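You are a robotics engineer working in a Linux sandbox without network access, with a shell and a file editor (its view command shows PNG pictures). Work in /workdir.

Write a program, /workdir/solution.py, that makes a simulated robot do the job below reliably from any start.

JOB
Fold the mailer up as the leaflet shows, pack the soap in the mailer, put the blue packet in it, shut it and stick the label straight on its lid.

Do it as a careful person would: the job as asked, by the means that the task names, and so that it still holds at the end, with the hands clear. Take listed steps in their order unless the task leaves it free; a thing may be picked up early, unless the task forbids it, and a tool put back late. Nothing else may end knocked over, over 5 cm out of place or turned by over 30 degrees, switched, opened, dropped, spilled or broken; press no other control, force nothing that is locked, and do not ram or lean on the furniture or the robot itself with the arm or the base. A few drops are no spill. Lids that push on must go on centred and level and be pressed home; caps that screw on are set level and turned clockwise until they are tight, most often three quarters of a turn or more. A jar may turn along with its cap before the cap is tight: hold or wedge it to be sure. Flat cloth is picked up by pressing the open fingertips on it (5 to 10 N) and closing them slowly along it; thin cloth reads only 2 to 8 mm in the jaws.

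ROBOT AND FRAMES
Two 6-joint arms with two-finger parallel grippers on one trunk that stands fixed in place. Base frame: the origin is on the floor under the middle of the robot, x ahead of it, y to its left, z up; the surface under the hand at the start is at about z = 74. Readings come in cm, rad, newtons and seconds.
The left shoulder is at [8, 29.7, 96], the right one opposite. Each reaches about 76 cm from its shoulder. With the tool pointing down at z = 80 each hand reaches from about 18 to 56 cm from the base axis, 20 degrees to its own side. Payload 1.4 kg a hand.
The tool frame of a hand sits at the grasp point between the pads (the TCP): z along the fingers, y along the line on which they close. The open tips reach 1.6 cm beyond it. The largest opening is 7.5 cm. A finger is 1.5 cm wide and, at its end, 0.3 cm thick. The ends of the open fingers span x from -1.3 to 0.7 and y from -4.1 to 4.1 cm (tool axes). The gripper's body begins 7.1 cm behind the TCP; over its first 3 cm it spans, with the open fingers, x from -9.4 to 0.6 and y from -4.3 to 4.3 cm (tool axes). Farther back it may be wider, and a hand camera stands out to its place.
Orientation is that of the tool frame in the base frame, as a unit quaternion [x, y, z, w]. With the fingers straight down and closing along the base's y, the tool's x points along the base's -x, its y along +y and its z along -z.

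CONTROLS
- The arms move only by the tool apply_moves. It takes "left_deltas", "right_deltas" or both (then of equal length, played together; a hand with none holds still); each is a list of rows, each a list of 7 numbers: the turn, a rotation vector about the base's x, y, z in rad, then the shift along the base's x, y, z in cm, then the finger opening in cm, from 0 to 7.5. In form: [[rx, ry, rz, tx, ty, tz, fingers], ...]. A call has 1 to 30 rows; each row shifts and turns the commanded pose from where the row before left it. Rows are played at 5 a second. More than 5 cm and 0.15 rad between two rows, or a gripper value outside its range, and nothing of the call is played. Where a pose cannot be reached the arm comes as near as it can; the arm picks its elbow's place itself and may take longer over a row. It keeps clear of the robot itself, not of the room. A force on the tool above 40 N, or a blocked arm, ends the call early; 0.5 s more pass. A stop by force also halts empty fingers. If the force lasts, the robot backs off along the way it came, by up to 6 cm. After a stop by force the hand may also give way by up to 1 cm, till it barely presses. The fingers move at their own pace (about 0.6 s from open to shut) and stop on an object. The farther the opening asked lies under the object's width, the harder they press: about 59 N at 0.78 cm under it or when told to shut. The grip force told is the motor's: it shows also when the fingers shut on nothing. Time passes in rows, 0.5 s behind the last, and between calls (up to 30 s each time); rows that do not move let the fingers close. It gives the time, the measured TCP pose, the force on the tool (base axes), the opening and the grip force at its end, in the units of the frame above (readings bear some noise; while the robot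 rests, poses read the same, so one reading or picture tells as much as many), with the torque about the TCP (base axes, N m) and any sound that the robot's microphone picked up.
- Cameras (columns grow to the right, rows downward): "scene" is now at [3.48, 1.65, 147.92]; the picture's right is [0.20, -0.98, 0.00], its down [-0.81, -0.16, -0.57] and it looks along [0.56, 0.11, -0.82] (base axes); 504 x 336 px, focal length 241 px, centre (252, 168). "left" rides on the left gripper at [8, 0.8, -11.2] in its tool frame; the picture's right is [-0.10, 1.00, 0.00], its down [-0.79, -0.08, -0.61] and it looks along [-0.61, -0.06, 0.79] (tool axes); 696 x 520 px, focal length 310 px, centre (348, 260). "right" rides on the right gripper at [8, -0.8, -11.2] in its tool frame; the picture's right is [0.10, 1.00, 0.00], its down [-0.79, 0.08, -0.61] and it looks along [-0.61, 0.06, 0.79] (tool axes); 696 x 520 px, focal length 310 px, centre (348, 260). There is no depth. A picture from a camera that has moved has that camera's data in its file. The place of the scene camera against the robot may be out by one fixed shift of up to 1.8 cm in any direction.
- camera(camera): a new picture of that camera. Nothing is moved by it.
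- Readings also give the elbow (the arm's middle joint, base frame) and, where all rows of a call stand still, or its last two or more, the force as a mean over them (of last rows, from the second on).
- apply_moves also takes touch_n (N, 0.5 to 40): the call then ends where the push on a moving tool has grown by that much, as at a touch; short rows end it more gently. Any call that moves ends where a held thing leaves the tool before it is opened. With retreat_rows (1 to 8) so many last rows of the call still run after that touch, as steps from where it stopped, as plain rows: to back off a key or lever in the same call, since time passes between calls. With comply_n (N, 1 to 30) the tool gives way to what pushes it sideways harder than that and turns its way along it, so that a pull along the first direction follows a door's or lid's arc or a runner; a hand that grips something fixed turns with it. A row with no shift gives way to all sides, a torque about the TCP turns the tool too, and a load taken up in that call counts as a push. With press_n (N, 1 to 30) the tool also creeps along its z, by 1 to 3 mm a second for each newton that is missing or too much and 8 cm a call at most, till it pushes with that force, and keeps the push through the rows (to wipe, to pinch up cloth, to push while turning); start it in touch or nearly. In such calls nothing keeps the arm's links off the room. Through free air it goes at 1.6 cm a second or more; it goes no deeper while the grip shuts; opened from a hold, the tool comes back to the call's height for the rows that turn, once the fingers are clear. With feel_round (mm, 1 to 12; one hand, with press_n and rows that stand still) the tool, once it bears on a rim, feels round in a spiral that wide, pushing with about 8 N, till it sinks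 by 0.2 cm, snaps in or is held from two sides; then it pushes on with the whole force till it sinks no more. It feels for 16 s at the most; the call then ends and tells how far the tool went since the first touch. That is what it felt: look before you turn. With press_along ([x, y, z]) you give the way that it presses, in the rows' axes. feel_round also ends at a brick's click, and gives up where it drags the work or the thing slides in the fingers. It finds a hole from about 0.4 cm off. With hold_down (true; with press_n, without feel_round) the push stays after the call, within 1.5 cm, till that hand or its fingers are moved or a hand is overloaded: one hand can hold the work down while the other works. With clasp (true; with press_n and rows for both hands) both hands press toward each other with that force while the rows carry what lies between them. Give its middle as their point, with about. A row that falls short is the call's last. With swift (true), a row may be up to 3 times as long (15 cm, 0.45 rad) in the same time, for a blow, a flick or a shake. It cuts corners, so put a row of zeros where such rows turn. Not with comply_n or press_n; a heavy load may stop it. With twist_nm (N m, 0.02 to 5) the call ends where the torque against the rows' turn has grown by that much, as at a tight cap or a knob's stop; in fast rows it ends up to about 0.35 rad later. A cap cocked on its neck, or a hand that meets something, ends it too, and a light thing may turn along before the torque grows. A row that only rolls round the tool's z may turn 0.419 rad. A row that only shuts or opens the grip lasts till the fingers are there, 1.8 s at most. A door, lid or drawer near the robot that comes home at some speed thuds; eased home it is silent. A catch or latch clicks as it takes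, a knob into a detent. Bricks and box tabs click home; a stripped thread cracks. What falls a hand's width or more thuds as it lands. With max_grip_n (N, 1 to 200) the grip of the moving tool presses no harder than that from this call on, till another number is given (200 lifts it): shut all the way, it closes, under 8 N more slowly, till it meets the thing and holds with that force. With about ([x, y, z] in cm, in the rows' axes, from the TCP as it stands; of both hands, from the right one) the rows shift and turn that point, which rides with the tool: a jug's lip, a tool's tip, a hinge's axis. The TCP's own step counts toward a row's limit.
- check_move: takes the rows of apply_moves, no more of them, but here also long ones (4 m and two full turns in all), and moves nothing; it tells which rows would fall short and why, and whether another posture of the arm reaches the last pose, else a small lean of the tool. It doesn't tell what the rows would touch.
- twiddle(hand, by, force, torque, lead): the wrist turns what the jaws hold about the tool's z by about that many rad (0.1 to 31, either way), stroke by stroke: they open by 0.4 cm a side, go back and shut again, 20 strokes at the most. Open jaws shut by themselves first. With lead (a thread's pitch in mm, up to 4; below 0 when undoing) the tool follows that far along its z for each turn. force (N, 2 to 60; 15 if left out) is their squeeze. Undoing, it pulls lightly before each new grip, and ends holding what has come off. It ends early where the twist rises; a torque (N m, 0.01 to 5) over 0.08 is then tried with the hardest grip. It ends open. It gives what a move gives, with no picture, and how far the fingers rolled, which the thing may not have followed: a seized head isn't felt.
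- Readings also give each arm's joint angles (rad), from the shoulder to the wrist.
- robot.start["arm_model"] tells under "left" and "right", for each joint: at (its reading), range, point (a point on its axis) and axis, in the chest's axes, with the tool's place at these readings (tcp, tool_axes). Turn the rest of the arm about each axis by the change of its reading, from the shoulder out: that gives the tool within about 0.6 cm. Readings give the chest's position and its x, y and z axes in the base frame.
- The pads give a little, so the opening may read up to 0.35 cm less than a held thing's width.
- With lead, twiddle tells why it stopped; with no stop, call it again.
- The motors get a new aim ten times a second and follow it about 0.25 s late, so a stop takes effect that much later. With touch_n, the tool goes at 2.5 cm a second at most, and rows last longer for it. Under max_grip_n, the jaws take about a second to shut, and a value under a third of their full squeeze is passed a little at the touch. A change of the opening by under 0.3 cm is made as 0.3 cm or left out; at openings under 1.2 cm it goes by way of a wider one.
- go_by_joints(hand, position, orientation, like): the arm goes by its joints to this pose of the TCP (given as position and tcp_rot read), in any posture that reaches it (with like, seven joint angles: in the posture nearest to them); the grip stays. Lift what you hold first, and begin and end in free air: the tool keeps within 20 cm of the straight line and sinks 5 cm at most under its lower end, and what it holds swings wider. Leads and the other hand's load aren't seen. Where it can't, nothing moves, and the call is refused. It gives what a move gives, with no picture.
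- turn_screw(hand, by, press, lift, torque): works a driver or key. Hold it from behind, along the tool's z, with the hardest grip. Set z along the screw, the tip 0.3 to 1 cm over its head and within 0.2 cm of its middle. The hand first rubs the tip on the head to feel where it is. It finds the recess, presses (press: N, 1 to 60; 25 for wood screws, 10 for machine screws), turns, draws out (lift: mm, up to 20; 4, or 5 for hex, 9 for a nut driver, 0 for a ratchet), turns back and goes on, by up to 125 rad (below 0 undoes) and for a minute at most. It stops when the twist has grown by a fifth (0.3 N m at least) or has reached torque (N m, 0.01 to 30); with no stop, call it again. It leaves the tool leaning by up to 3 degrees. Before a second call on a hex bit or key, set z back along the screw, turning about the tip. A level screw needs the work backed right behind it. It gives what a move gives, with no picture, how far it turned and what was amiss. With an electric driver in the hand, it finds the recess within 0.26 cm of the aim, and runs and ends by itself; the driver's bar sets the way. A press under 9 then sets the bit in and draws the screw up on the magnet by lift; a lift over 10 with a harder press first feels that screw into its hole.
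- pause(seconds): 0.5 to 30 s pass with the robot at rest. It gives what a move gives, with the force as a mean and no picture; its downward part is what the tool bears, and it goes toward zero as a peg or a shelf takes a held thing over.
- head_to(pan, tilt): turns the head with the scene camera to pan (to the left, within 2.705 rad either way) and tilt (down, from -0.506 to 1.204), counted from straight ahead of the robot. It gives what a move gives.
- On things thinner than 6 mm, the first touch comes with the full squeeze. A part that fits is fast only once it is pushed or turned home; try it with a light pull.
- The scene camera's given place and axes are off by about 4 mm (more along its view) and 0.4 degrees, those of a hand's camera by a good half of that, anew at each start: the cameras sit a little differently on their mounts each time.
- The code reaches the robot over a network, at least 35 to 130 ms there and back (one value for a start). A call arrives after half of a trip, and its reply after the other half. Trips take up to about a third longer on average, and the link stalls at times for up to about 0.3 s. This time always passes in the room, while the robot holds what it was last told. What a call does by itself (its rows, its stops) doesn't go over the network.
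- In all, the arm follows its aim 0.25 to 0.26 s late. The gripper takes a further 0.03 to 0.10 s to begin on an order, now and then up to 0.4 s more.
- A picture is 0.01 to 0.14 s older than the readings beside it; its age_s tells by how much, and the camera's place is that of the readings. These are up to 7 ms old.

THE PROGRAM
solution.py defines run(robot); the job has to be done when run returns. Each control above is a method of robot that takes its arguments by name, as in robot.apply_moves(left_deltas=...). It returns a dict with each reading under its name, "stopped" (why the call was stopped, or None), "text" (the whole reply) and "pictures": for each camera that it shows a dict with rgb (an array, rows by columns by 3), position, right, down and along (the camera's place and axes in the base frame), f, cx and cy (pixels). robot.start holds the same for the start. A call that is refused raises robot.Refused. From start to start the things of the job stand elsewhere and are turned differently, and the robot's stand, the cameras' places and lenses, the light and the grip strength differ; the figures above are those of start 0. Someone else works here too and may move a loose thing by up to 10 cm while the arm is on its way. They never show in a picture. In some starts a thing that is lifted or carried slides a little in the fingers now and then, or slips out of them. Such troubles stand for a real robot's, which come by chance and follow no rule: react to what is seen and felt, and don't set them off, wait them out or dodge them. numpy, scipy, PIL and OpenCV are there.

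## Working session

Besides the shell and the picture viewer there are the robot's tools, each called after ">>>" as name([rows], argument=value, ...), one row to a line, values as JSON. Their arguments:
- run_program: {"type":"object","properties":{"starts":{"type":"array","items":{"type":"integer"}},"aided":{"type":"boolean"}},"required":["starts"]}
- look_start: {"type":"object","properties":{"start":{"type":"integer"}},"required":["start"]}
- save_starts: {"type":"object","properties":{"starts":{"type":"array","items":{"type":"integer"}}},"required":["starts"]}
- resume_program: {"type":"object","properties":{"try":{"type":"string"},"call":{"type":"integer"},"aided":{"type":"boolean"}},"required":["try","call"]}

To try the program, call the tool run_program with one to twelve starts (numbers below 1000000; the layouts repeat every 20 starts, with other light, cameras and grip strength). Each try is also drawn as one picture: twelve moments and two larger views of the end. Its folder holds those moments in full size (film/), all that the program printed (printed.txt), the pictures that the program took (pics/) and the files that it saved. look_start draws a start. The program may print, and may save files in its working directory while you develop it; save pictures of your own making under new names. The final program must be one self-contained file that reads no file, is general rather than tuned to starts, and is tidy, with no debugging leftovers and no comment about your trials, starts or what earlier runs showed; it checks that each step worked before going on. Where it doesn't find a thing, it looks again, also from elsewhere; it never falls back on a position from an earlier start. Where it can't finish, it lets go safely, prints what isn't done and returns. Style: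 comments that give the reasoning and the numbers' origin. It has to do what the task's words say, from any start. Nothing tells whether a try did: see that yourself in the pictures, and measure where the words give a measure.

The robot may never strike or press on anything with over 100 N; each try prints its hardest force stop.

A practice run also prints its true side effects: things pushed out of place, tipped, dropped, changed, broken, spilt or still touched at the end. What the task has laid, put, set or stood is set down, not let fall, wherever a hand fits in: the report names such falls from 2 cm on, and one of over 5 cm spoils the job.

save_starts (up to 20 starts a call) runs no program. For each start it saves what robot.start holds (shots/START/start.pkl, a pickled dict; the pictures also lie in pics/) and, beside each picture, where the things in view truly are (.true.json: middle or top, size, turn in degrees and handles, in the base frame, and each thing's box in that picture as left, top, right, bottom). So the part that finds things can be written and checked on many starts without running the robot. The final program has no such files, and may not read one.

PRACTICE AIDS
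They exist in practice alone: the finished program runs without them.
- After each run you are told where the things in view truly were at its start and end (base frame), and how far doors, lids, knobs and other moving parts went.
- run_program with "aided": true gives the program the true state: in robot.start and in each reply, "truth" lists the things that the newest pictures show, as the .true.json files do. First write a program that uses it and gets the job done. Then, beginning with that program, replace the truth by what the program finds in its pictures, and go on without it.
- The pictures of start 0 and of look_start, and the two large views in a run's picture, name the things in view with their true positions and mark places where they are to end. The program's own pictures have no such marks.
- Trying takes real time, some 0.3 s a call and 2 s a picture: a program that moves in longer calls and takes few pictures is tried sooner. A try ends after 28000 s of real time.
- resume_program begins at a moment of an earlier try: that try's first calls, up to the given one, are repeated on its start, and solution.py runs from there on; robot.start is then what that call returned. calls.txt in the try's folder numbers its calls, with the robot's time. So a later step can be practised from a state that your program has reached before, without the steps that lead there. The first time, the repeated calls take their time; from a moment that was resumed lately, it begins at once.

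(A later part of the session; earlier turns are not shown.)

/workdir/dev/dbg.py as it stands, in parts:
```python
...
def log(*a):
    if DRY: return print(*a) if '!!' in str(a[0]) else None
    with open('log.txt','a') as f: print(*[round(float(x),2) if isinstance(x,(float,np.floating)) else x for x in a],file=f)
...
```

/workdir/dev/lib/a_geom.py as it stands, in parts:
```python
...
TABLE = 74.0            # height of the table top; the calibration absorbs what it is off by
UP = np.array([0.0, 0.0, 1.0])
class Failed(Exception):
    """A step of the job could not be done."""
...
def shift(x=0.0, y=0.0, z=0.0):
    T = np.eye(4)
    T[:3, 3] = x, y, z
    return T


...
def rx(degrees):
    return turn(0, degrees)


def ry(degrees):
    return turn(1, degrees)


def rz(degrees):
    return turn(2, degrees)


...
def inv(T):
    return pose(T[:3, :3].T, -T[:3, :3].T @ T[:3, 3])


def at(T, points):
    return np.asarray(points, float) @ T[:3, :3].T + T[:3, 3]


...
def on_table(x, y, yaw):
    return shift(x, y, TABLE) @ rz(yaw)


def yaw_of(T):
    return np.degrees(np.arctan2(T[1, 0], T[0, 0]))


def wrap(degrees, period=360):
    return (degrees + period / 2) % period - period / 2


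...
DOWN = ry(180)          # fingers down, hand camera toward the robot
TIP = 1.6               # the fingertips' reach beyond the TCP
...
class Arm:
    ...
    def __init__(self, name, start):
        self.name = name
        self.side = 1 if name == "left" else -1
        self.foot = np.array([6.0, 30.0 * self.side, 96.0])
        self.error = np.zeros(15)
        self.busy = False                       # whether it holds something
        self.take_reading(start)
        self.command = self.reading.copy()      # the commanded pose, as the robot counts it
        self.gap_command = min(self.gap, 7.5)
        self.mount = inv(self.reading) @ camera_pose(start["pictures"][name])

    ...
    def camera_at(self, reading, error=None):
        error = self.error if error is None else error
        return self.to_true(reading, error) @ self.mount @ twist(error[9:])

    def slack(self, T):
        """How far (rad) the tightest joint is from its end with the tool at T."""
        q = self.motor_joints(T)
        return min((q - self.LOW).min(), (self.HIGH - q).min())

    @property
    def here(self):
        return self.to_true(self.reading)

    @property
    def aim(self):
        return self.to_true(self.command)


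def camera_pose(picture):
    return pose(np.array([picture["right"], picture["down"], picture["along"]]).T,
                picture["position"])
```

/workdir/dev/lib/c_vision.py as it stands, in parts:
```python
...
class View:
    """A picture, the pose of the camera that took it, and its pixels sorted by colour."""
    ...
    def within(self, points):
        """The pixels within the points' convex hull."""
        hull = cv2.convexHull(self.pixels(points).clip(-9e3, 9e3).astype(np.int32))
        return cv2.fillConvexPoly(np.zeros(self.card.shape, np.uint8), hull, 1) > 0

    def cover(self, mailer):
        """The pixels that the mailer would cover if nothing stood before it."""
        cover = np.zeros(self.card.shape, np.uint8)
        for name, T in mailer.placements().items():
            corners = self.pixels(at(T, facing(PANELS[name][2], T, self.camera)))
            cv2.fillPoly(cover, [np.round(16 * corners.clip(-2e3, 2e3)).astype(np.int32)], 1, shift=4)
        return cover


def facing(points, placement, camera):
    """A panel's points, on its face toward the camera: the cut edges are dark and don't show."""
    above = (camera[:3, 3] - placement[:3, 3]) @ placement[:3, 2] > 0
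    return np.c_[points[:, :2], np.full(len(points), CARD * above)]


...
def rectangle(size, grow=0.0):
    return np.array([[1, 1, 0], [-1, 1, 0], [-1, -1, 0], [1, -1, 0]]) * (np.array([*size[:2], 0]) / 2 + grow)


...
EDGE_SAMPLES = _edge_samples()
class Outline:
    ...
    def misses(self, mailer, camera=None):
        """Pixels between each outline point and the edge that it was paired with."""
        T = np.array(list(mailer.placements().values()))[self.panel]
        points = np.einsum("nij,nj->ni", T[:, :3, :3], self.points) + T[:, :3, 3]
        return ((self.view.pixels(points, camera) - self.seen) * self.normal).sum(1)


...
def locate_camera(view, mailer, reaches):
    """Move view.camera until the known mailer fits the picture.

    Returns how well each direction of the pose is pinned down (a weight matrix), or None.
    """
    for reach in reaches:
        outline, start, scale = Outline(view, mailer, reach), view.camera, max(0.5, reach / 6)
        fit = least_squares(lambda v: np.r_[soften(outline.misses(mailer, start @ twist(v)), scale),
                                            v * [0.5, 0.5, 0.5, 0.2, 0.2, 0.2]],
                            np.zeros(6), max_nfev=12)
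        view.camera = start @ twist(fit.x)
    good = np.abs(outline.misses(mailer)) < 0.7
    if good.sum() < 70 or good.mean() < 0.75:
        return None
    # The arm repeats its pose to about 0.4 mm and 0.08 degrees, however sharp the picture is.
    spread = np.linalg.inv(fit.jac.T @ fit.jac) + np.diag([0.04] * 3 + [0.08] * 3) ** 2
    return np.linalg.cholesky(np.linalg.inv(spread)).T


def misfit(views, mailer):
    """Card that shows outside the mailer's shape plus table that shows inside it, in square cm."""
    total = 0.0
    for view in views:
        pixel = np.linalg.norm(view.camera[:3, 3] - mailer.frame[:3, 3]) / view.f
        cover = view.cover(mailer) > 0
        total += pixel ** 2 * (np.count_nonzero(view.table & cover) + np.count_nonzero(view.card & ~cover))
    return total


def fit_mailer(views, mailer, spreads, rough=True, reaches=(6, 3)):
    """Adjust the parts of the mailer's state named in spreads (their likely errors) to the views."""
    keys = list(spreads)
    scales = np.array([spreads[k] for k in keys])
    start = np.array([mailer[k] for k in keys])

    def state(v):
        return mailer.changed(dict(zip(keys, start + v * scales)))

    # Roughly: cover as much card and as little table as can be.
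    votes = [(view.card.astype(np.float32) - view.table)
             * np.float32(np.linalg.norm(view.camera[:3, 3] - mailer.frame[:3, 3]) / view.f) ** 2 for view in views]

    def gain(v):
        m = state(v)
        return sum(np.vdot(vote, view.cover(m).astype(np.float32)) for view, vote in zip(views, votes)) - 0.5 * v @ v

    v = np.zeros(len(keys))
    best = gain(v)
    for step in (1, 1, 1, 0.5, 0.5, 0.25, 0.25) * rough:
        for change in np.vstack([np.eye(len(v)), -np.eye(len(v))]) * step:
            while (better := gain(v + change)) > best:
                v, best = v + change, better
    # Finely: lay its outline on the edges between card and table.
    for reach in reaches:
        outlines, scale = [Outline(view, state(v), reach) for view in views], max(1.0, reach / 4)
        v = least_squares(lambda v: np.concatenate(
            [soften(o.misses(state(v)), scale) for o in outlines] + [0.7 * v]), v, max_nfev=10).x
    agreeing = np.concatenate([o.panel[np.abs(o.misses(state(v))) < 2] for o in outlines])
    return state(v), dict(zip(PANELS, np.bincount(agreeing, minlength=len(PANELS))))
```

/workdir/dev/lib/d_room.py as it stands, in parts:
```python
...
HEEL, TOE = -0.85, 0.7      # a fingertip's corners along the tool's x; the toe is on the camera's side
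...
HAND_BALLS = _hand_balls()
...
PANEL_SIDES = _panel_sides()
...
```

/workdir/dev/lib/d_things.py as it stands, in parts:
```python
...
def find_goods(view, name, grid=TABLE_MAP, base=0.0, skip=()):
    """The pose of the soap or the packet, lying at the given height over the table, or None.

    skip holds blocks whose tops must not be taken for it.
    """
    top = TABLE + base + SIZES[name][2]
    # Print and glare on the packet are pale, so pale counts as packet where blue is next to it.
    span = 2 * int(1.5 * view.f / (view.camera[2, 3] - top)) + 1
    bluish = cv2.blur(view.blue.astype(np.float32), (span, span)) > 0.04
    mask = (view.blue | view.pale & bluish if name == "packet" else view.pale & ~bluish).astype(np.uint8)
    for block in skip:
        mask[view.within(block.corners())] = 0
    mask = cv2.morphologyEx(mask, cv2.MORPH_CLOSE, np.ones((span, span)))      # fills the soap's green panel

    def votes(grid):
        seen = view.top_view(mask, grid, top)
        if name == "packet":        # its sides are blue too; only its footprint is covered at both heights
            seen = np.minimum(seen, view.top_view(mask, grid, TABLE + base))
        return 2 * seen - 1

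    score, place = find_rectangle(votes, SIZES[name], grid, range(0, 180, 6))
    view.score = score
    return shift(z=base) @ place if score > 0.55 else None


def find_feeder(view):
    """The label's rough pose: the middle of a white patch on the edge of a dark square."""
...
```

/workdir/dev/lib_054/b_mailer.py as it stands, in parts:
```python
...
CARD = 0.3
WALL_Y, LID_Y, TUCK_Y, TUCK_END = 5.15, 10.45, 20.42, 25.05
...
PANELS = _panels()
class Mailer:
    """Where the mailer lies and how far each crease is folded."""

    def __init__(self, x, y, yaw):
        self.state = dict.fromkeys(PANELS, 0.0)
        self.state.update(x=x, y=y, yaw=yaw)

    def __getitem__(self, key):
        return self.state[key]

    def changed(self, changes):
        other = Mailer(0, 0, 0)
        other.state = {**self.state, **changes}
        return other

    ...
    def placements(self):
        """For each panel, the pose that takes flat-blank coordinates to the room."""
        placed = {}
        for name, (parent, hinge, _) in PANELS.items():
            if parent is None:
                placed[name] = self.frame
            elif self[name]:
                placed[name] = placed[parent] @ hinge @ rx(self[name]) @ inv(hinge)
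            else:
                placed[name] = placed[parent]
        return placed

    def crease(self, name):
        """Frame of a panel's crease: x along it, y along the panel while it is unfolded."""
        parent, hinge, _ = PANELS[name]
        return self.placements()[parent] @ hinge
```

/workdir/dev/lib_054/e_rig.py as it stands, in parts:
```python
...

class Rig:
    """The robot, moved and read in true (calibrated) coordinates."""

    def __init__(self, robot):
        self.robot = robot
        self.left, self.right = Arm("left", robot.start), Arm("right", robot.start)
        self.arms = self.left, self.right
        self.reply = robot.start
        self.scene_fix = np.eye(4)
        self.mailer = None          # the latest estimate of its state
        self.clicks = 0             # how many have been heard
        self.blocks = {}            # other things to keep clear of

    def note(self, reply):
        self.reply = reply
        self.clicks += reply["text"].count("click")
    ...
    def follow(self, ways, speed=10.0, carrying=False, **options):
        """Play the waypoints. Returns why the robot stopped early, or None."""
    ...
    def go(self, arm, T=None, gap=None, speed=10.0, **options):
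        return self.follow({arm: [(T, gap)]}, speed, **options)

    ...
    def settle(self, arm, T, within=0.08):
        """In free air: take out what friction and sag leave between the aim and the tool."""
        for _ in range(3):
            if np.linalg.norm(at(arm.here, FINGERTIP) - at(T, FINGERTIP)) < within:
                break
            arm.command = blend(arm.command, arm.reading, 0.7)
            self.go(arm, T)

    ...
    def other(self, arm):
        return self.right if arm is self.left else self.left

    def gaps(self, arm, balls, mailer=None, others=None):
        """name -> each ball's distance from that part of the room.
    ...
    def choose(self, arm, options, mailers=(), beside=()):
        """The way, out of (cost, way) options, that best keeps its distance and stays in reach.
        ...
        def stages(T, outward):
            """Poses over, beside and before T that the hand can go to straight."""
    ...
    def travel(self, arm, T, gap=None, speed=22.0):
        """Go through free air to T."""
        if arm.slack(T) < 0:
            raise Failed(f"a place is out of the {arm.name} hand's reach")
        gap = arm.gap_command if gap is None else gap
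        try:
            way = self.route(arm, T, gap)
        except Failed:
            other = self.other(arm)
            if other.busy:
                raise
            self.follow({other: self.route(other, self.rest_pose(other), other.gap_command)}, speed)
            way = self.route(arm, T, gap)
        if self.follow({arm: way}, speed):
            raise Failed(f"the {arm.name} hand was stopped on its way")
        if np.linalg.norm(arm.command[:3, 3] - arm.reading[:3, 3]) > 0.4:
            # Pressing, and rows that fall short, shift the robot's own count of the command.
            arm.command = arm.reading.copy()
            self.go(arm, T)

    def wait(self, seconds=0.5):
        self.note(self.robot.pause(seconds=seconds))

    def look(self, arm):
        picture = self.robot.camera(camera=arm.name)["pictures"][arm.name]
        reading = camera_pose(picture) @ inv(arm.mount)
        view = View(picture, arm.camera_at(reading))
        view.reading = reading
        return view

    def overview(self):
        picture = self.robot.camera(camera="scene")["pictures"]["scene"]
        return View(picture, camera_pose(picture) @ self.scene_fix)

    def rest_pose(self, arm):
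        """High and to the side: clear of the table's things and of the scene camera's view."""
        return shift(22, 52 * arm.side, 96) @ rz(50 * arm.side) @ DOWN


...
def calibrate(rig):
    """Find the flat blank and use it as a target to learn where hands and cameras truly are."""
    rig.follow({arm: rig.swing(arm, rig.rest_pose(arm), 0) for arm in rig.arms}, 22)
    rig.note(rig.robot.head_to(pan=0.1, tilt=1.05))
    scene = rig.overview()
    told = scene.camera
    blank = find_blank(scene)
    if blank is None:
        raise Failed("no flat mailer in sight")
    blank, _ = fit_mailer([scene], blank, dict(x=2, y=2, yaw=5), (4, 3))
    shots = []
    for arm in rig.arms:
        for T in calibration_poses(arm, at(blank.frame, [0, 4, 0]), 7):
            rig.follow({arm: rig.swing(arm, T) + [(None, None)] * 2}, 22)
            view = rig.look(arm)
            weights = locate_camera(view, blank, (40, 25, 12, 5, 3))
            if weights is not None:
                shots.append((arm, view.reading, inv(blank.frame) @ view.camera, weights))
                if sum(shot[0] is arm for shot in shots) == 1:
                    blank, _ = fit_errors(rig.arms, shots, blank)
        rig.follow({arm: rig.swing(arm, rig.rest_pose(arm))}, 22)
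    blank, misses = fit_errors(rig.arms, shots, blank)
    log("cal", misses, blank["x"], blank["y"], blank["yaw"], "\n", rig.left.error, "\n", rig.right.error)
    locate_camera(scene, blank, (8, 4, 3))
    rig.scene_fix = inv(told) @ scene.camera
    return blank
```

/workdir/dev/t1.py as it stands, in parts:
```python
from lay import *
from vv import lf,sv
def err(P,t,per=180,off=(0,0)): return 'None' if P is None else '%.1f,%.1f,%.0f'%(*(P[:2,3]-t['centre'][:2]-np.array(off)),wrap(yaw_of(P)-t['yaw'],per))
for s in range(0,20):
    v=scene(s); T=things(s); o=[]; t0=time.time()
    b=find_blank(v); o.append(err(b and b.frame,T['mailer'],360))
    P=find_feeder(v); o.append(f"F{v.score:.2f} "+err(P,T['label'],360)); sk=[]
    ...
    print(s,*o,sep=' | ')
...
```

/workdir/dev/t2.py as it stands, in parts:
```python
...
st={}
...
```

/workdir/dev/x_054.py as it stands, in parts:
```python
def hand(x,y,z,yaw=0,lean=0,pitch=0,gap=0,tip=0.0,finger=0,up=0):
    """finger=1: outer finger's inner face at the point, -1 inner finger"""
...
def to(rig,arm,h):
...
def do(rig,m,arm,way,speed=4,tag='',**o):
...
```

```bash
cd /workdir
python3 - <<'E'
s=open('dev/lib/b_mailer.py').read()
s=s.replace('''    """Where the mailer lies and how far each crease is folded."""''','''    """Where the mailer lies, how far each crease is folded, and how far it is rocked back."""''')
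s=s.replace("self.state.update(x=x, y=y, yaw=yaw)","self.state.update(x=x, y=y, yaw=yaw, rock=0.0)")
s=s.replace('''    @property
    def frame(self):''','''    def moved(self, frame):
        return self.changed(dict(x=frame[0, 3], y=frame[1, 3], yaw=yaw_of(frame)))

    @property
    def frame(self):''')
s=s.replace("                placed[name] = self.frame\n","                placed[name] = self.frame @ shift(y=WALL_Y) @ rx(-max(self[\"rock\"], 0)) @ shift(y=-WALL_Y)\n")
a=s.index("    def crease(self")
s=s[:a]+'''    def balls(self):
        """Points along all its edges, as balls of no size."""
        points = np.vstack([at(T, np.vstack([EDGE_SAMPLES[name][0][::4], facing(PANELS[name][2], T, T)]))
                            for name, T in self.placements().items()])
        return np.c_[points, np.zeros(len(points))]


def folded(angles):
    """The panels' placements in the mailer's own frame, with the given creases folded."""
    return {name: shift(z=-TABLE) @ T for name, T in Mailer(0, 0, 0).changed(angles).placements().items()}


'''
open('dev/lib/b_mailer.py','w').write(s)

s=open('dev/lib/a_geom.py').read()
s=s.replace('''        self.busy = False                       # whether it holds something
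''','''        self.end = "-" if name == "left" else "+"       # the end of the mailer on its side
        self.anchor = None                      # while it is at work: the frame that it works in
''')
open('dev/lib/a_geom.py','w').write(s)

s=open('dev/lib/c_vision.py').read()
a=s.index('def misfit'); b=s.index('def fit_mailer')
s=s[:a]+'''def misfit(view, mailer):
    """Card that shows outside the mailer's shape and table that shows inside it, as a share of it."""
    cover, slack = view.cover(mailer), np.ones((3, 3))
    wrong = view.table & (cv2.erode(cover, slack) > 0) | view.card & (cv2.dilate(cover, slack) == 0)
    near = view.within(at(mailer.frame, rectangle((64, 64))))
    return np.count_nonzero(cv2.erode((wrong & near).astype(np.uint8), slack[1:, 1:])) / max(cover.sum(), 1)


def search_mailer(view, mailer):
    """Where, within 15 cm and 45 degrees, the mailer as it is folded covers the most card."""
    votes = view.card.astype(np.float32) - view.table
    guesses = [mailer.moved(shift(x, y) @ mailer.frame @ rz(yaw))
               for x in range(-15, 16, 3) for y in range(-15, 16, 3) for yaw in range(-45, 46, 15)]
    return max(guesses, key=lambda guess: np.vdot(votes, view.cover(guess).astype(np.float32)))


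'''+s[b:]
s=s.replace('''    agreeing = np.concatenate([o.panel[np.abs(o.misses(state(v))) < 2] for o in outlines])
    return state(v), dict(zip(PANELS, np.bincount(agreeing, minlength=len(PANELS))))
''','''    return state(v)
''')
s=s.replace("def fit_mailer(views, mailer, spreads, rough=True, reaches=(6, 3)):","def fit_mailer(views, mailer, spreads):").replace("0.25, 0.25) * rough:","0.25, 0.25):").replace('''    for reach in reaches:
        outlines, scale''','''    for reach in (6, 3):
        outlines, scale''')
s=s.replace('''    def cover(self, mailer):''','''    def keep_to(self, outline):
        """Take no notice of what is not over the table: the room's floor has the colour of card."""
        over = self.within(np.vstack([np.c_[outline, np.full(len(outline), TABLE + z)] for z in (0, 8)]))
        for mask in (self.card, self.blue, self.dark, self.pale):
            mask &= over

    def cover(self, mailer):''')
open('dev/lib/c_vision.py','w').write(s)

s=open('dev/lib/d_things.py').read()
s=s.replace("place if score > 0.55 else None\n\n\ndef find_feeder","place if score > 0.42 else None\n\n\ndef find_feeder")
open('dev/lib/d_things.py','w').write(s)

s=open('dev/lib/e_rig.py').read()
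s=s.replace('''class Rig:''','''def hand(x, y, z, yaw=0, lean=0, pitch=0, gap=0, tip=0.0, finger=0, up=0.0):
    """A (pose, gap) for the right hand that has a point of its fingers at x, y, z.

    Unturned, it points down, closes along x and has its camera toward -y. lean tilts the wrist
    along the closing line and pitch toward the camera. The point lies tip along the fingertips'
    edge and up over it: midway between the pads, or on that of finger +1 or -1.
    """
    T = shift(x, y, z) @ rz(yaw) @ ry(lean) @ rx(pitch) @ rz(90) @ DOWN
    return T @ shift(-tip, finger * gap / 2, up - TIP), gap


def moved(T, grip):
    return T @ grip[0], grip[1]


def mirrored(arm, T):
    """Poses are written for the right hand; the left takes their mirror image."""
    return T if arm.side < 0 else np.diag([-1, 1, 1, 1]) @ T @ np.diag([1, -1, 1, 1])


def placed(frame, arm, way):
    return [(None if T is None else frame @ mirrored(arm, T), gap) for T, gap in way]


STAY = (None, None)


class Rig:''')
s=s.replace('''        self.blocks = {}            # other things to keep clear of
''','''        self.blocks = {}            # other things to keep clear of
        self.table = None           # the outline of the table top
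        self.sites = {}             # where the mailer is to lie for each stage
''')
s=s.replace("if other.busy:","if other.anchor is not None:")
s=s.replace('''    def wait(self, seconds=0.5):''','''    def work_frame(self, arm):
        return self.mailer.frame if arm.anchor is None else arm.anchor

    def engage(self, arm):
        """From now on the hand is at work on the mailer as it now lies."""
        arm.anchor = self.mailer.frame

    def approach(self, arm, grip):
        """Travel to a pose given in the mailer's frame."""
        self.travel(arm, *placed(self.mailer.frame, arm, [grip])[0])

    def move(self, arm, way, speed=6.0, **options):
        """Play waypoints given in the mailer's frame."""
        stopped = self.follow({arm: placed(self.work_frame(arm), arm, way)}, speed, **options)
        if stopped and "touch_n" not in options:
            raise Failed(f"the {arm.name} hand was stopped")
        return stopped

    def carry(self, arm, grip, site):
        """Take the mailer to a site by the hand that grips it."""
        self.mailer = self.mailer.moved(site @ inv(arm.anchor) @ self.mailer.frame)
        arm.anchor = site
        self.move(arm, [grip], 8)

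    def fingertip(self, arm, tip=0.0, finger=0):
        """Where a fingertip is, in the terms of hand()."""
        return at(mirrored(arm, inv(self.work_frame(arm)) @ arm.here), [tip, -finger * arm.gap / 2, TIP])

    def press(self, arm, force):
        """Press straight down, and go on pressing while the other hand works."""
        self.follow({arm: [STAY] * 6}, press_n=force, press_along=[0, 0, -1], hold_down=True)
        self.engage(arm)

    def lift_off(self, arm, height=3.0):
        self.go(arm, shift(z=height) @ arm.aim)
        arm.command, arm.anchor = arm.reading.copy(), None

    def rest(self, arm):
        self.travel(arm, self.rest_pose(arm))

    def wait(self, seconds=0.5):''')
s=s.replace('''        return View(picture, camera_pose(picture) @ self.scene_fix)
''','''        view = View(picture, camera_pose(picture) @ self.scene_fix)
        if self.table is not None:
            view.keep_to(self.table)
        return view

    def expect(self, angles):
        self.mailer = self.mailer.changed(angles)

    def see(self, loose=(), guesses=({},)):
        """Look where the mailer is now, and how the creases named in loose stand.

        guesses are the ways in which it may differ from what is expected; the best fit counts.
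        """
        spreads = {"x": 1.0, "y": 1.0, "yaw": 4.0, **dict.fromkeys(loose, 6.0)}
        views = [self.overview()]
        for arm in self.arms:
            x, y, z = at(inv(arm.camera_at(arm.reading)), self.mailer.frame[:3, 3])
            if np.hypot(x, y) < 1.1 * z < 50:
                views.append(self.look(arm))
        fits = [fit_mailer(views, self.mailer.changed(guess), spreads) for guess in guesses]
        if min(misfit(views[0], fit) for fit in fits) > 0.06:       # it may have been moved
            fits += [fit_mailer(views, search_mailer(views[0], self.mailer.changed(guess)), spreads)
                     for guess in guesses]
        best = max(fits, key=lambda fit: agreement(views, fit))
        if misfit(views[0], best) > 0.25:
            raise Failed("the mailer does not look as it should")
        self.mailer = best
        return best
''')
s=s.replace("blank, _ = fit_mailer([scene], blank, dict(x=2, y=2, yaw=5), (4, 3))","blank = fit_mailer([scene], blank, dict(x=1, y=1, yaw=3))")
s=s.replace('''    log("cal", misses, blank["x"], blank["y"], blank["yaw"], "\\n", rig.left.error, "\\n", rig.right.error)
''','')
open('dev/lib/e_rig.py','w').write(s)

s=open('dev/lib/c_vision.py').read()
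a=s.index("    # Roughly: cover"); b=s.index("    v = np.zeros(len(keys))\n    best")
s=s[:a]+'''    def gain(v):
        return agreement(views, state(v)) - 0.5 * v @ v

    # Roughly: cover as much card and as little table as can be.
'''+s[b:]
s=s.replace('''def misfit(view''','''def agreement(views, mailer):
    """How much more card than table shows within the mailer's shape, in square cm."""
    total = 0.0
    for view in views:
        pixel = np.linalg.norm(view.camera[:3, 3] - mailer.frame[:3, 3]) / view.f
        cover = view.cover(mailer).view(bool)
        total += pixel ** 2 * (np.count_nonzero(view.card & cover) - np.count_nonzero(view.table & cover))
    return total


def misfit(view''')
s=s.replace('''    votes = view.card.astype(np.float32) - view.table
    guesses''','''    guesses''').replace("np.vdot(votes, view.cover(guess).astype(np.float32)))","agreement([view], guess))")
open('dev/lib/c_vision.py','w').write(s)
E
cat > dev/lib/f_tray.py <<'E'
# --------------------------------------------------------------------------- folding the tray
# A crease springs back to about 0.6 of the angle at which it has been held for some seconds. So
# each flap is folded to about 140 degrees, and then stands nearly square.

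MIDDLE = np.array([0.0, 3.84, 0.0])     # of the smallest circle round the flat blank
WALLS = ("front", "back")


def arc(x, crease, radius, angle, toward=1):
    """A point of a wall that is folded by angle about its crease at y = crease."""
    a = np.radians(angle)
    return x, crease + toward * radius * np.cos(a), CARD / 2 + radius * np.sin(a)


def keyed(key, table):
    """Interpolate the columns of a table whose first column is the key."""
    keys, *columns = np.array(table, float).T
    return [np.interp(key, keys, column) for column in columns]


def pressing(frame, points, gap=0.0):
    """(cost, pose) options for pressing on card at these points.

    Pitched by 12 degrees, the hand has its wrist over the fingertips and does not give way.
    """
    tilts = [(0, 12), (0, 19), (0, 6), (0, 26)] + ([] if gap else [(7, 12), (-7, 12)])
    return [(0.04 * np.hypot(lean, pitch - 12) + 0.15 * k, frame @ hand(x, y, CARD, yaw, lean, pitch, gap, TOE)[0])
            for k, (x, y) in enumerate(points) for yaw in range(-180, 180, 15) for lean, pitch in tilts]


def hold(rig, arm, points, gap, force, beside=(), lid_angles=(), height=3.0):
    """Pin the blank to the table at one of the points, clear of the other hand and of the lid."""
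    options = [(cost, [(T, gap)]) for cost, T in pressing(rig.mailer.frame, points, gap)]
    states = [rig.mailer.changed(dict(back=angle, rock=0)) for angle in lid_angles]
    (T, _), = rig.choose(arm, options, states, placed(rig.mailer.frame, rig.other(arm), beside))
    rig.travel(arm, shift(z=height) @ T, gap)
    rig.go(arm, shift(z=0.3) @ T, speed=6)
    rig.press(arm, force)
    rig.expect(dict(rock=0))


def blank_way(rig, goal):
    """Rows of (x, y, yaw) of the blank's middle that take it to goal past the feeder and the clutter."""
    start, end = (np.r_[at(F, MIDDLE)[:2], yaw_of(F)] for F in (rig.mailer.frame, goal))
    edge = at(inv(rig.mailer.frame), rig.mailer.balls()[:, :3])
    fixed = [block for name, block in rig.blocks.items() if name not in GOODS]
    ways = []
    for spin in np.array([0, 360, -360]) + wrap(end[2] - start[2]):
        last = np.r_[end[:2], start[2] + spin]
        ways.append([start, last])
        for x in range(-8, 9, 4):           # or by way of a place with room to turn
            for y in range(-12, 17, 4):
                pivot = end[:2] + [x, y]
                ways.append([start, np.r_[pivot, start[2]], np.r_[pivot, last[2]], last])
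    best = (np.inf, None)
    for way in ways:
        legs = np.linalg.norm(np.diff(way, axis=0) * [1, 1, 0.2], axis=1)
        if legs.sum() < best[0]:
            rows = np.vstack([np.linspace(a, b, int(leg / 1.5) + 2)[1:] for a, b, leg in zip(way, way[1:], legs)])
            points = np.vstack([at(blank_frame(row), edge) for row in rows])
            room = min(block.gaps(np.c_[points, np.zeros(len(points))]).min() for block in fixed)
            cost = legs.sum() + 20 * max(1.5 - room, 0)
            if cost < best[0]:
                best = (cost, np.vstack([start, rows]))
    return best[1]


def blank_frame(row):
    return on_table(*row) @ shift(*-MIDDLE)


def slide_blank(rig):
    """Slide and turn the flat blank, under a fingertip of each hand, to where the folding begins."""
    goal = rig.sites["lift"]
    for _ in range(10):
        off = inv(goal) @ rig.see().frame
        if np.linalg.norm(at(off, MIDDLE) - MIDDLE) < 1.5 and abs(yaw_of(off)) < 5:
            return
        rows = blank_way(rig, goal)
        rows = rows[:max(np.count_nonzero(np.abs(rows[:, 2] - rows[0, 2]) < 65), 2)]
        while not drag(rig, rows):
            if len(rows) == 2:
                raise Failed("the blank is out of reach")
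            rows = rows[:len(rows) // 2 + 1]
    raise Failed("the blank does not follow the hands")


def drag(rig, rows):
    """One stroke along these rows, if the hands can make it."""
    # The wrists trail by about 1 cm, and the blank turns a quarter less than the hands do.
    ahead = rows - rows[0]
    rows = rows + ahead * [0.05, 0.05, 0.3] + np.c_[np.clip(ahead[:, :2], -0.8, 0.8), np.zeros(len(rows))]
    frames = [blank_frame(rows[k]) for k in np.unique(np.linspace(0, len(rows) - 1, 7).round().astype(int))]
    mailers = [rig.mailer.moved(frame) for frame in frames]
    ways = {}
    for arm in rig.arms:
        # All within 9.5 cm of the middle is card. A far blank is taken by its near half.
        bearing = arm.side * (90 + np.clip(4 * (rows[0, 0] - 40), 0, 32)) - ahead[-1, 2] / 2
        point = rows[0, :2] + at(rz(bearing), [9.5, 0, 0])[:2]
        options = [(cost, [(shift(z=0.3) @ frame @ inv(frames[0]) @ T, 0) for frame in frames])
                   for cost, T in pressing(shift(z=TABLE), [point])]
        try:
            ways[arm] = rig.choose(arm, options, mailers, ways.get(rig.left, ()))
        except Failed:
            return False
    for arm in rig.arms:
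        rig.travel(arm, shift(z=2.7) @ ways[arm][0][0], 0)
        rig.engage(arm)
    if np.linalg.norm(rig.see().frame[:3, 3] - frames[0][:3, 3]) < 1:      # else it has been moved meanwhile
        rig.follow({arm: way[:1] for arm, way in ways.items()})
        rig.follow({arm: [STAY] * 5 + way[1:] + [STAY] for arm, way in ways.items()}, 4,
                   press_n=5, press_along=[0, 0, -1])
        rig.follow({arm: [(shift(z=3) @ arm.here, 0)] for arm in rig.arms})
        rig.mailer = rig.mailer.moved(blank_frame(rows[0] + ahead[-1]))
    for arm in rig.arms:
        arm.command, arm.anchor = arm.reading.copy(), None
    return True


def scoop(out, z, angle=0, under=False):
    """The outer finger at the tuck flap's side edge, with the lid raised by angle.

    Upright, its pad lifts the edge by friction; leaning, it is a wedge that slips under the edge.
    """
    edge = shift(*arc(7.72, WALL_Y, 17.75, angle)) @ shift(z=-CARD / 2)
    if under:
        return moved(edge, hand(out + 1, 0, z + 1.09, 0, 42, 12 + 0.4 * angle, 5, TOE, 1, 1.5))
    return moved(edge, hand(out, 0, z, 4, 8, 0, 5, HEEL, 1))


def lift_lid(rig):
    """Nothing of the flat blank can be gripped: first bend its whole lid up off the table."""
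    left, right = rig.arms
    if rig.mailer["back"] > 14:
        return
    slide_blank(rig)
    rig.approach(left, scoop(0.7, 3))
    rig.engage(left)
    hold(rig, right, [(3, 0.5), (5, 0)], 7, 30,
         [scoop(0, 0), scoop(0, 0, 34)] + [scoop(0, 0, angle, True) for angle in (30, 50, 70)], [65])
    rig.see()
    rig.engage(left)
    # The fingertip has to pass a hair over the table, so feel where that is.
    rig.move(left, [scoop(0.7, 0.6)])
    rig.settle(left, placed(left.anchor, left, [scoop(0.7, 0.6)])[0][0])
    rig.move(left, [scoop(0.7, -0.7)], 0.7, touch_n=4)
    z = rig.fingertip(left, HEEL, 1)[2]
    # Aiming 1.8 cm into the edge presses it with about 6 N. Past 14 degrees the crease takes a
    # set, and the edge then stays about 1 cm over the table.
    rig.move(left, [scoop(0.7, z + 0.03), scoop(0.05, z + 0.03), scoop(-1.8, z + 0.12)], 1.5)
    rig.move(left, [scoop(-1.8, z + 0.12, angle) for angle in (10, 25, 34)], 4)
    rig.move(left, [scoop(-1.8, z, 25), scoop(0, z, 20), scoop(1.5, z, 20)], 5)
    rig.move(left, [scoop(1.5, z + 1, 0, True), scoop(1, z + 0.15, 0, True)]
             + [scoop(-1.3, z + 0.15, angle, True) for angle in range(0, 71, 10)])
    rig.move(left, [scoop(-1.3, z + 0.15, angle, True) for angle in (58, 46, 34, 22)]
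             + [scoop(1.5, z, 22, True), scoop(3, z, 28, True)])
    left.anchor = None
    rig.see(["back"], [dict(back=24), dict(back=3)])
    rig.lift_off(right, 6)
    if rig.mailer["back"] <= 14:
        raise Failed("the lid did not come up")


def under_front(rock, depth, gap, out, lean):
    """The lower finger reaching under the front wall's edge, with the blank rocked back."""
    grip = hand(*arc(4.5, WALL_Y, 15.55, rock, -1), 90, lean, 35, gap, 0, -1, depth / 0.82)
    return moved(shift(0.7 * depth, -out), grip)


def front_grip(angle, gap=0, radius=2.6, x=5.0, pitch=30):
    """The fingers astride the front wall, which is folded by angle."""
    return hand(*arc(x, -WALL_Y, radius, angle, -1), 90, angle - 90, pitch, gap)


def fold_front(rig):
    """Pressing the bent lid flat rocks the front wall off the table; pinch it and fold it over."""
    left, right = rig.arms
    if rig.mailer["front"] > 72:
        return
    lift_lid(rig)
    bend = rig.mailer["back"]
    rig.approach(right, under_front(bend, -2, 4, 1.2, -10))
    rig.engage(right)
    (T, _), = rig.choose(left, [(cost, [(T, 0)]) for cost, T in pressing(rig.mailer.frame, [(-4, 17)])],
                         [rig.mailer.changed(dict(back=0, rock=0))], [(right.here, 4)])
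    rig.travel(left, shift(*(8 * UP - rig.mailer.frame[:3, 1])) @ T, 0)
    rig.go(left, shift(z=0.3) @ T, speed=6)
    rig.engage(left)
    rig.expect(dict(rock=bend))
    rock = rig.see(["back", "rock"])["rock"]
    rig.engage(right)
    rig.move(right, [under_front(rock, 0.8, 4, 1.2, -10), under_front(rock, 2.7, 3.8, 0.2, -20)])
    rig.lift_off(left, 9)
    rig.approach(left, hand(22, 12, 12, 0, 20, 15))
    rig.move(right, [(None, 0)] * 4, max_grip_n=25)
    if right.gap < CARD / 2:
        raise Failed("the front wall was missed")

    def grip(angle, radius, gap=0):
        return front_grip(angle, gap, radius, 4.5, 35)

    right.anchor = right.anchor @ shift(y=1.5)
    rig.move(right, [grip(70, 4.2), grip(90, 4.2)])
    rig.mailer = rig.mailer.moved(right.anchor).changed(dict(front=86, rock=0))
    rig.carry(right, grip(90, 4.2), rig.sites["walls"])
    # With the crease set down on the table, the floor lies against it and the wall folds.
    rig.move(right, [grip(90, 1.5)], 1.5, touch_n=5)
    radius = rig.fingertip(right)[2] - CARD / 2
    rig.move(right, [grip(angle, radius) for angle in (102, 110, 122, 130, 138, 146)])
    rig.wait(10)
    rig.move(right, [grip(angle, radius) for angle in (130, 110, 88)])
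    rig.move(right, [(None, 3)])
    rig.move(right, [grip(88, 9, 3)])
    right.anchor = None
    if rig.see([*WALLS, "rock"], [{}, dict(rock=bend), dict(front=30)])["front"] <= 72:
        raise Failed("the front wall did not stay up")


def behind_lid(angle, x=5.5):
    """The shut fingers under the lid and back wall, which are folded as one by angle."""
    radius, lean, pitch = (np.interp(angle, *keys) for keys in (
        ([100, 130], [15.6, 11]), ([30, 130], [48, 8]), ([30, 80], [15, 0])))
    return hand(*arc(x, WALL_Y, radius, angle), 0, lean, pitch, 0, TOE)


def fold_back(rig):
    left, right = rig.arms
    beside = [hand(x, 22, z, 0, 48, 15, 0, TOE) for x, z in ((11, 4), (9.5, 2), (5.5, 2))]
    rig.approach(left, beside[0])
    rig.engage(left)
    hold(rig, right, [(17.5, 0), (18.5, -2)], 2.5, 25, [behind_lid(angle) for angle in (60, 90, 120, 148)],
         range(60, 141, 10), 3 + 0.12 * rig.mailer["rock"])
    rig.see(WALLS)
    rig.engage(left)
    rig.move(left, beside + [behind_lid(angle) for angle in range(28, 149, 10)], 8)
    rig.wait(10)
    rig.move(left, [behind_lid(angle) for angle in range(140, 55, -10)], 8)
    left.anchor = None
    rig.see(WALLS, [dict(back=82), dict(back=55), {}])
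    rig.lift_off(right)
    if rig.mailer["back"] < 72:
        raise Failed("the back wall did not stay up")


def take_front(rig, arm, angle, site):
    """Pinch the front wall, and hold the mailer down by it at a site."""
    rig.approach(arm, front_grip(rig.mailer["front"], 4, 7.5))
    front = rig.see(loose_creases(rig))["front"]
    rig.approach(arm, front_grip(front, 4, 7.5))
    rig.engage(arm)
    rig.move(arm, [front_grip(front, 4)] + [(None, 0)] * 3, max_grip_n=25)
    if arm.gap < CARD / 2:
        raise Failed("the front wall was missed")
    rig.carry(arm, front_grip(angle), site)
    rig.move(arm, [moved(shift(z=-0.3), front_grip(angle))])
    rig.expect(dict(front=angle))


def leave_front(rig, arm, angle):
    rig.move(arm, [front_grip(angle), front_grip(angle, 3)])
    rig.move(arm, [front_grip(angle, 3, 8)])
    arm.anchor = None


def loose_creases(rig):
    """The creases that stand wherever they have sprung back to. A locked side holds the walls square."""
    return () if rig.mailer["inner+"] > 89 else WALLS


def pushing(panel, angles, point, attitude):
    """The shut fingers against a panel's outer face, their tip over a point of the flat blank."""
    P = folded(angles)[panel]
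    T = hand(*at(P, [*point, 0]), *attitude)[0]
    balls = HAND_BALLS[HAND_BALLS[:, 4] != 0]
    p = at(inv(P) @ T, balls[:, :3])
    normals, offsets = PANEL_SIDES[panel]
    over = (p[:, :2] @ normals.T - offsets).max(1) < 0.5 * balls[:, 3]
    return shift(*-P[:3, 2] * np.max((p[:, 2] + balls[:, 3])[over], initial=0)) @ T, 0


# For each ear: where to push it, and (ear's angle, yaw, lean, pitch) that keep the hand clear of
# the lid and the other hand. The push is low: higher up it would tip the wall, not fold the ear.
EAR_PUSHES = {
    "back ear": ((13.0, 6.5), [(0, 10, 42, 0), (50, 3, 34, 29), (95, -4, 33, 32), (142, -4, 29, 39)]),
    "front ear": ((13.0, -6.6), [(0, 34, 33, 21), (50, 33, 18, 21), (95, 35, 10, 40), (142, 70, 10, 40)]),
}


def ear_way(ear, front, back):
    point, attitudes = EAR_PUSHES[ear]
    return [pushing(ear + "+", {"front": front, "back": back, ear + "+": angle}, point, keyed(angle, attitudes))
            for angle in (-15, *range(0, 150, 18))]


def fold_ears(rig, arm):
    """Fold in the two ears at this hand's end, while the other hand holds the front wall."""
    holder = rig.other(arm)
    take_front(rig, holder, 84, rig.sites["ears" + arm.end])
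    for ear in EAR_PUSHES:
        rig.approach(arm, moved(shift(2, 0, 2), ear_way(ear, rig.mailer["front"], rig.mailer["back"])[0]))
        rig.see(["back"])
        way = ear_way(ear, rig.mailer["front"], rig.mailer["back"])
        rig.engage(arm)
        rig.move(arm, way, 7)
        rig.wait(6)
        rig.move(arm, way[:3:-1] + [moved(shift(4, 0, 3), way[4])], 8)
        arm.anchor = None
        rig.expect({ear + arm.end: 83})
    if arm is rig.left:         # else the holder stays for the side wall
        leave_front(rig, holder, 84)


def under_side(angles, out=19.1):
    """The inner finger under a side's far end, for these angles of its three creases.

    The hand opens on the way, so that the outer finger comes down behind the outer wall.
    """
    total = sum(angles)
    P = folded(dict(zip(("side+", "rim+", "inner+"), angles)))["inner+"]
    lean = np.interp(total, [0, 60, 90, 150, 200, 240], [52, 28, 15, 8, 8, 0])
    pitch = np.interp(total, [0, 120, 220], [3, 16, 24])
    gap = np.interp(total, [50, 110, 200, 245], [0, 6.5, 6.5, 4.5])
    return hand(*at(P, [out, -2, np.interp(total, [0, 110], [-1.6, -0.25])]), 0, lean, pitch, gap, 0, -1)


def side_grip(gap, z=2.3):
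    """The fingers astride a side's double wall."""
    return hand(9.0, -1.6, z, 0, 0, 24, gap)


def tilt(angle, pivot):
    """Raises the +x end by angle about the line x = pivot."""
    return shift(x=pivot) @ ry(-angle) @ shift(x=-pivot)


def raise_side(rig, arm, holding, angle, pivot):
    """The holder tips the mailer, the other hand slips under the flat side, and the mailer comes down.

    holding(k) is the holder's grip, from k = 0 (tipped) to 1 (down again).
    """
    holder = rig.other(arm)
    rig.approach(arm, moved(tilt(angle, pivot), under_side((0, 0, 0), 23)))
    rig.see(loose_creases(rig))
    rig.engage(arm)
    rig.move(holder, [moved(tilt(-angle, -pivot), holding(0))], 5)
    rig.move(arm, [moved(tilt(angle, pivot), under_side((side, 0, 0))) for side in (-3, 12)])
    steps = (0.25, 0.5, 0.75, 1)
    rig.follow({
        arm: placed(arm.anchor, arm, [moved(tilt(angle * (1 - k), pivot), under_side((12 + 48 * k, 0, 0)))
                                      for k in steps]),
        holder: placed(holder.anchor, holder, [moved(tilt(-angle * (1 - k), -pivot), holding(k)) for k in steps]),
    }, 6)


def roll(rig, arm, *stages):
    """Lead the side's far end through these angles of its creases."""
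    for a, b in zip(stages, stages[1:]):
        rig.move(arm, [under_side(angles) for angles in np.linspace(a, b, 7)[1:]])
    rig.expect({name + arm.end: angle for name, angle in zip(("side", "rim", "inner"), stages[-1])})


def on_ears(angles, z):
    """One fingertip on the top edge of each ear."""
    P = folded(angles)
    a, b = at(P["front ear+"], [12.5, -9.33, CARD / 2]), at(P["back ear+"], [12.5, 9.33, CARD / 2])
    return hand(*(a + b) / 2 + z * UP, np.degrees(np.arctan2(b[1] - a[1], b[0] - a[0])), 0, 16,
                np.linalg.norm(b - a) - 0.3)


SQUARE = dict.fromkeys(("front", "back", "front ear+", "back ear+"), 92)


def square_walls(rig, arm):
    """Press on the ears at this hand's end. That stands both walls square, which the other side
    needs to close over its ears."""
    def ears(k):
        now = {name: rig.mailer[name.replace("+", arm.end)] for name in SQUARE}
        return {name: now[name] + k * (SQUARE[name] - now[name]) for name in SQUARE}

    rig.approach(arm, on_ears(ears(0), 1.5))
    rig.see([*WALLS, "side+", "rim+", "inner+"])
    rig.engage(arm)
    rig.move(arm, [on_ears(ears(0), 1.0)])
    rig.settle(arm, placed(arm.anchor, arm, [on_ears(ears(0), 1.0)])[0][0])
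    rig.move(arm, [on_ears(ears(0), 0)], 2)
    for k in (0.5, 1):
        rig.move(arm, [on_ears(ears(k), -0.15 * k)], 2)
    rig.press(arm, 10)


def lock_side(rig, arm, heard):
    """Squeeze the double wall until its tab clicks into the floor's slot.

    A hard squeeze drags the tab across the floor, but tilts the wall's top; under a light one the
    top can settle, and a push down seats the tab.
    """
    for _ in range(4):
        for gap, z in ((3, 1.9), (2.2, 1.8), (1.2, 2.2)):
            if gap < arm.gap_command:
                rig.move(arm, [side_grip(gap, z), STAY], 3, max_grip_n=45)
        rig.move(arm, [side_grip(0)] + [STAY] * 8, 4, max_grip_n=7)
        for z in (1.8, 1.3, 0.8):
            if rig.clicks == heard:
                rig.move(arm, [side_grip(0, z), STAY], 2)
        rig.move(arm, [(None, 1.6)])
        rig.move(arm, [side_grip(1.6)], 4)
        if rig.clicks > heard:
            rig.expect({"front": 90, "back": 90, **{name + arm.end: angle for name, angle in (
                ("front ear", 90), ("back ear", 90), ("side", 90), ("rim", 81), ("inner", 99))}})
            return
    raise Failed("a side wall did not click into the floor")


def first_side(rig):
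    left, right = rig.arms
    heard = rig.clicks
    if left.anchor is None:
        take_front(rig, left, 84, rig.sites["ears+"])
    raise_side(rig, right, lambda k: moved(tilt(1.5 * k, 20), front_grip(78 if k == 0 else 84 + 7 * k)), 13, -20)
    rig.expect(dict(front=85))
    roll(rig, right, (60, 0, 0), (92, 15, 12), (92, 60, 20))
    leave_front(rig, left, 90)
    square_walls(rig, left)
    roll(rig, right, (92, 60, 20), (92, 92, 30), (92, 92, 65))
    lock_side(rig, right, heard)
    rig.move(right, [(None, 0)] * 5, max_grip_n=15)
    rig.lift_off(left)


def second_side(rig):
    left, right = rig.arms
    heard = rig.clicks
    rig.approach(left, hand(22, -2, 14, 0, 25, 10))
    rig.carry(right, side_grip(0), rig.sites["side-"])
    raise_side(rig, left, lambda k: side_grip(0, 2.3 - 0.3 * k), 9, -9.5)
    roll(rig, left, (60, 0, 0), (92, 15, 12), (92, 92, 25), (92, 92, 65))
    lock_side(rig, left, heard)
    for arm in rig.arms:
        if arm is right:
            rig.rest(left)
            rig.carry(right, side_grip(0), rig.sites["pack"])
        rig.move(arm, [(None, 4)])
        rig.move(arm, [side_grip(4, 9)])
        arm.anchor = None
    rig.rest(right)


E
```

```text
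(no output)
```

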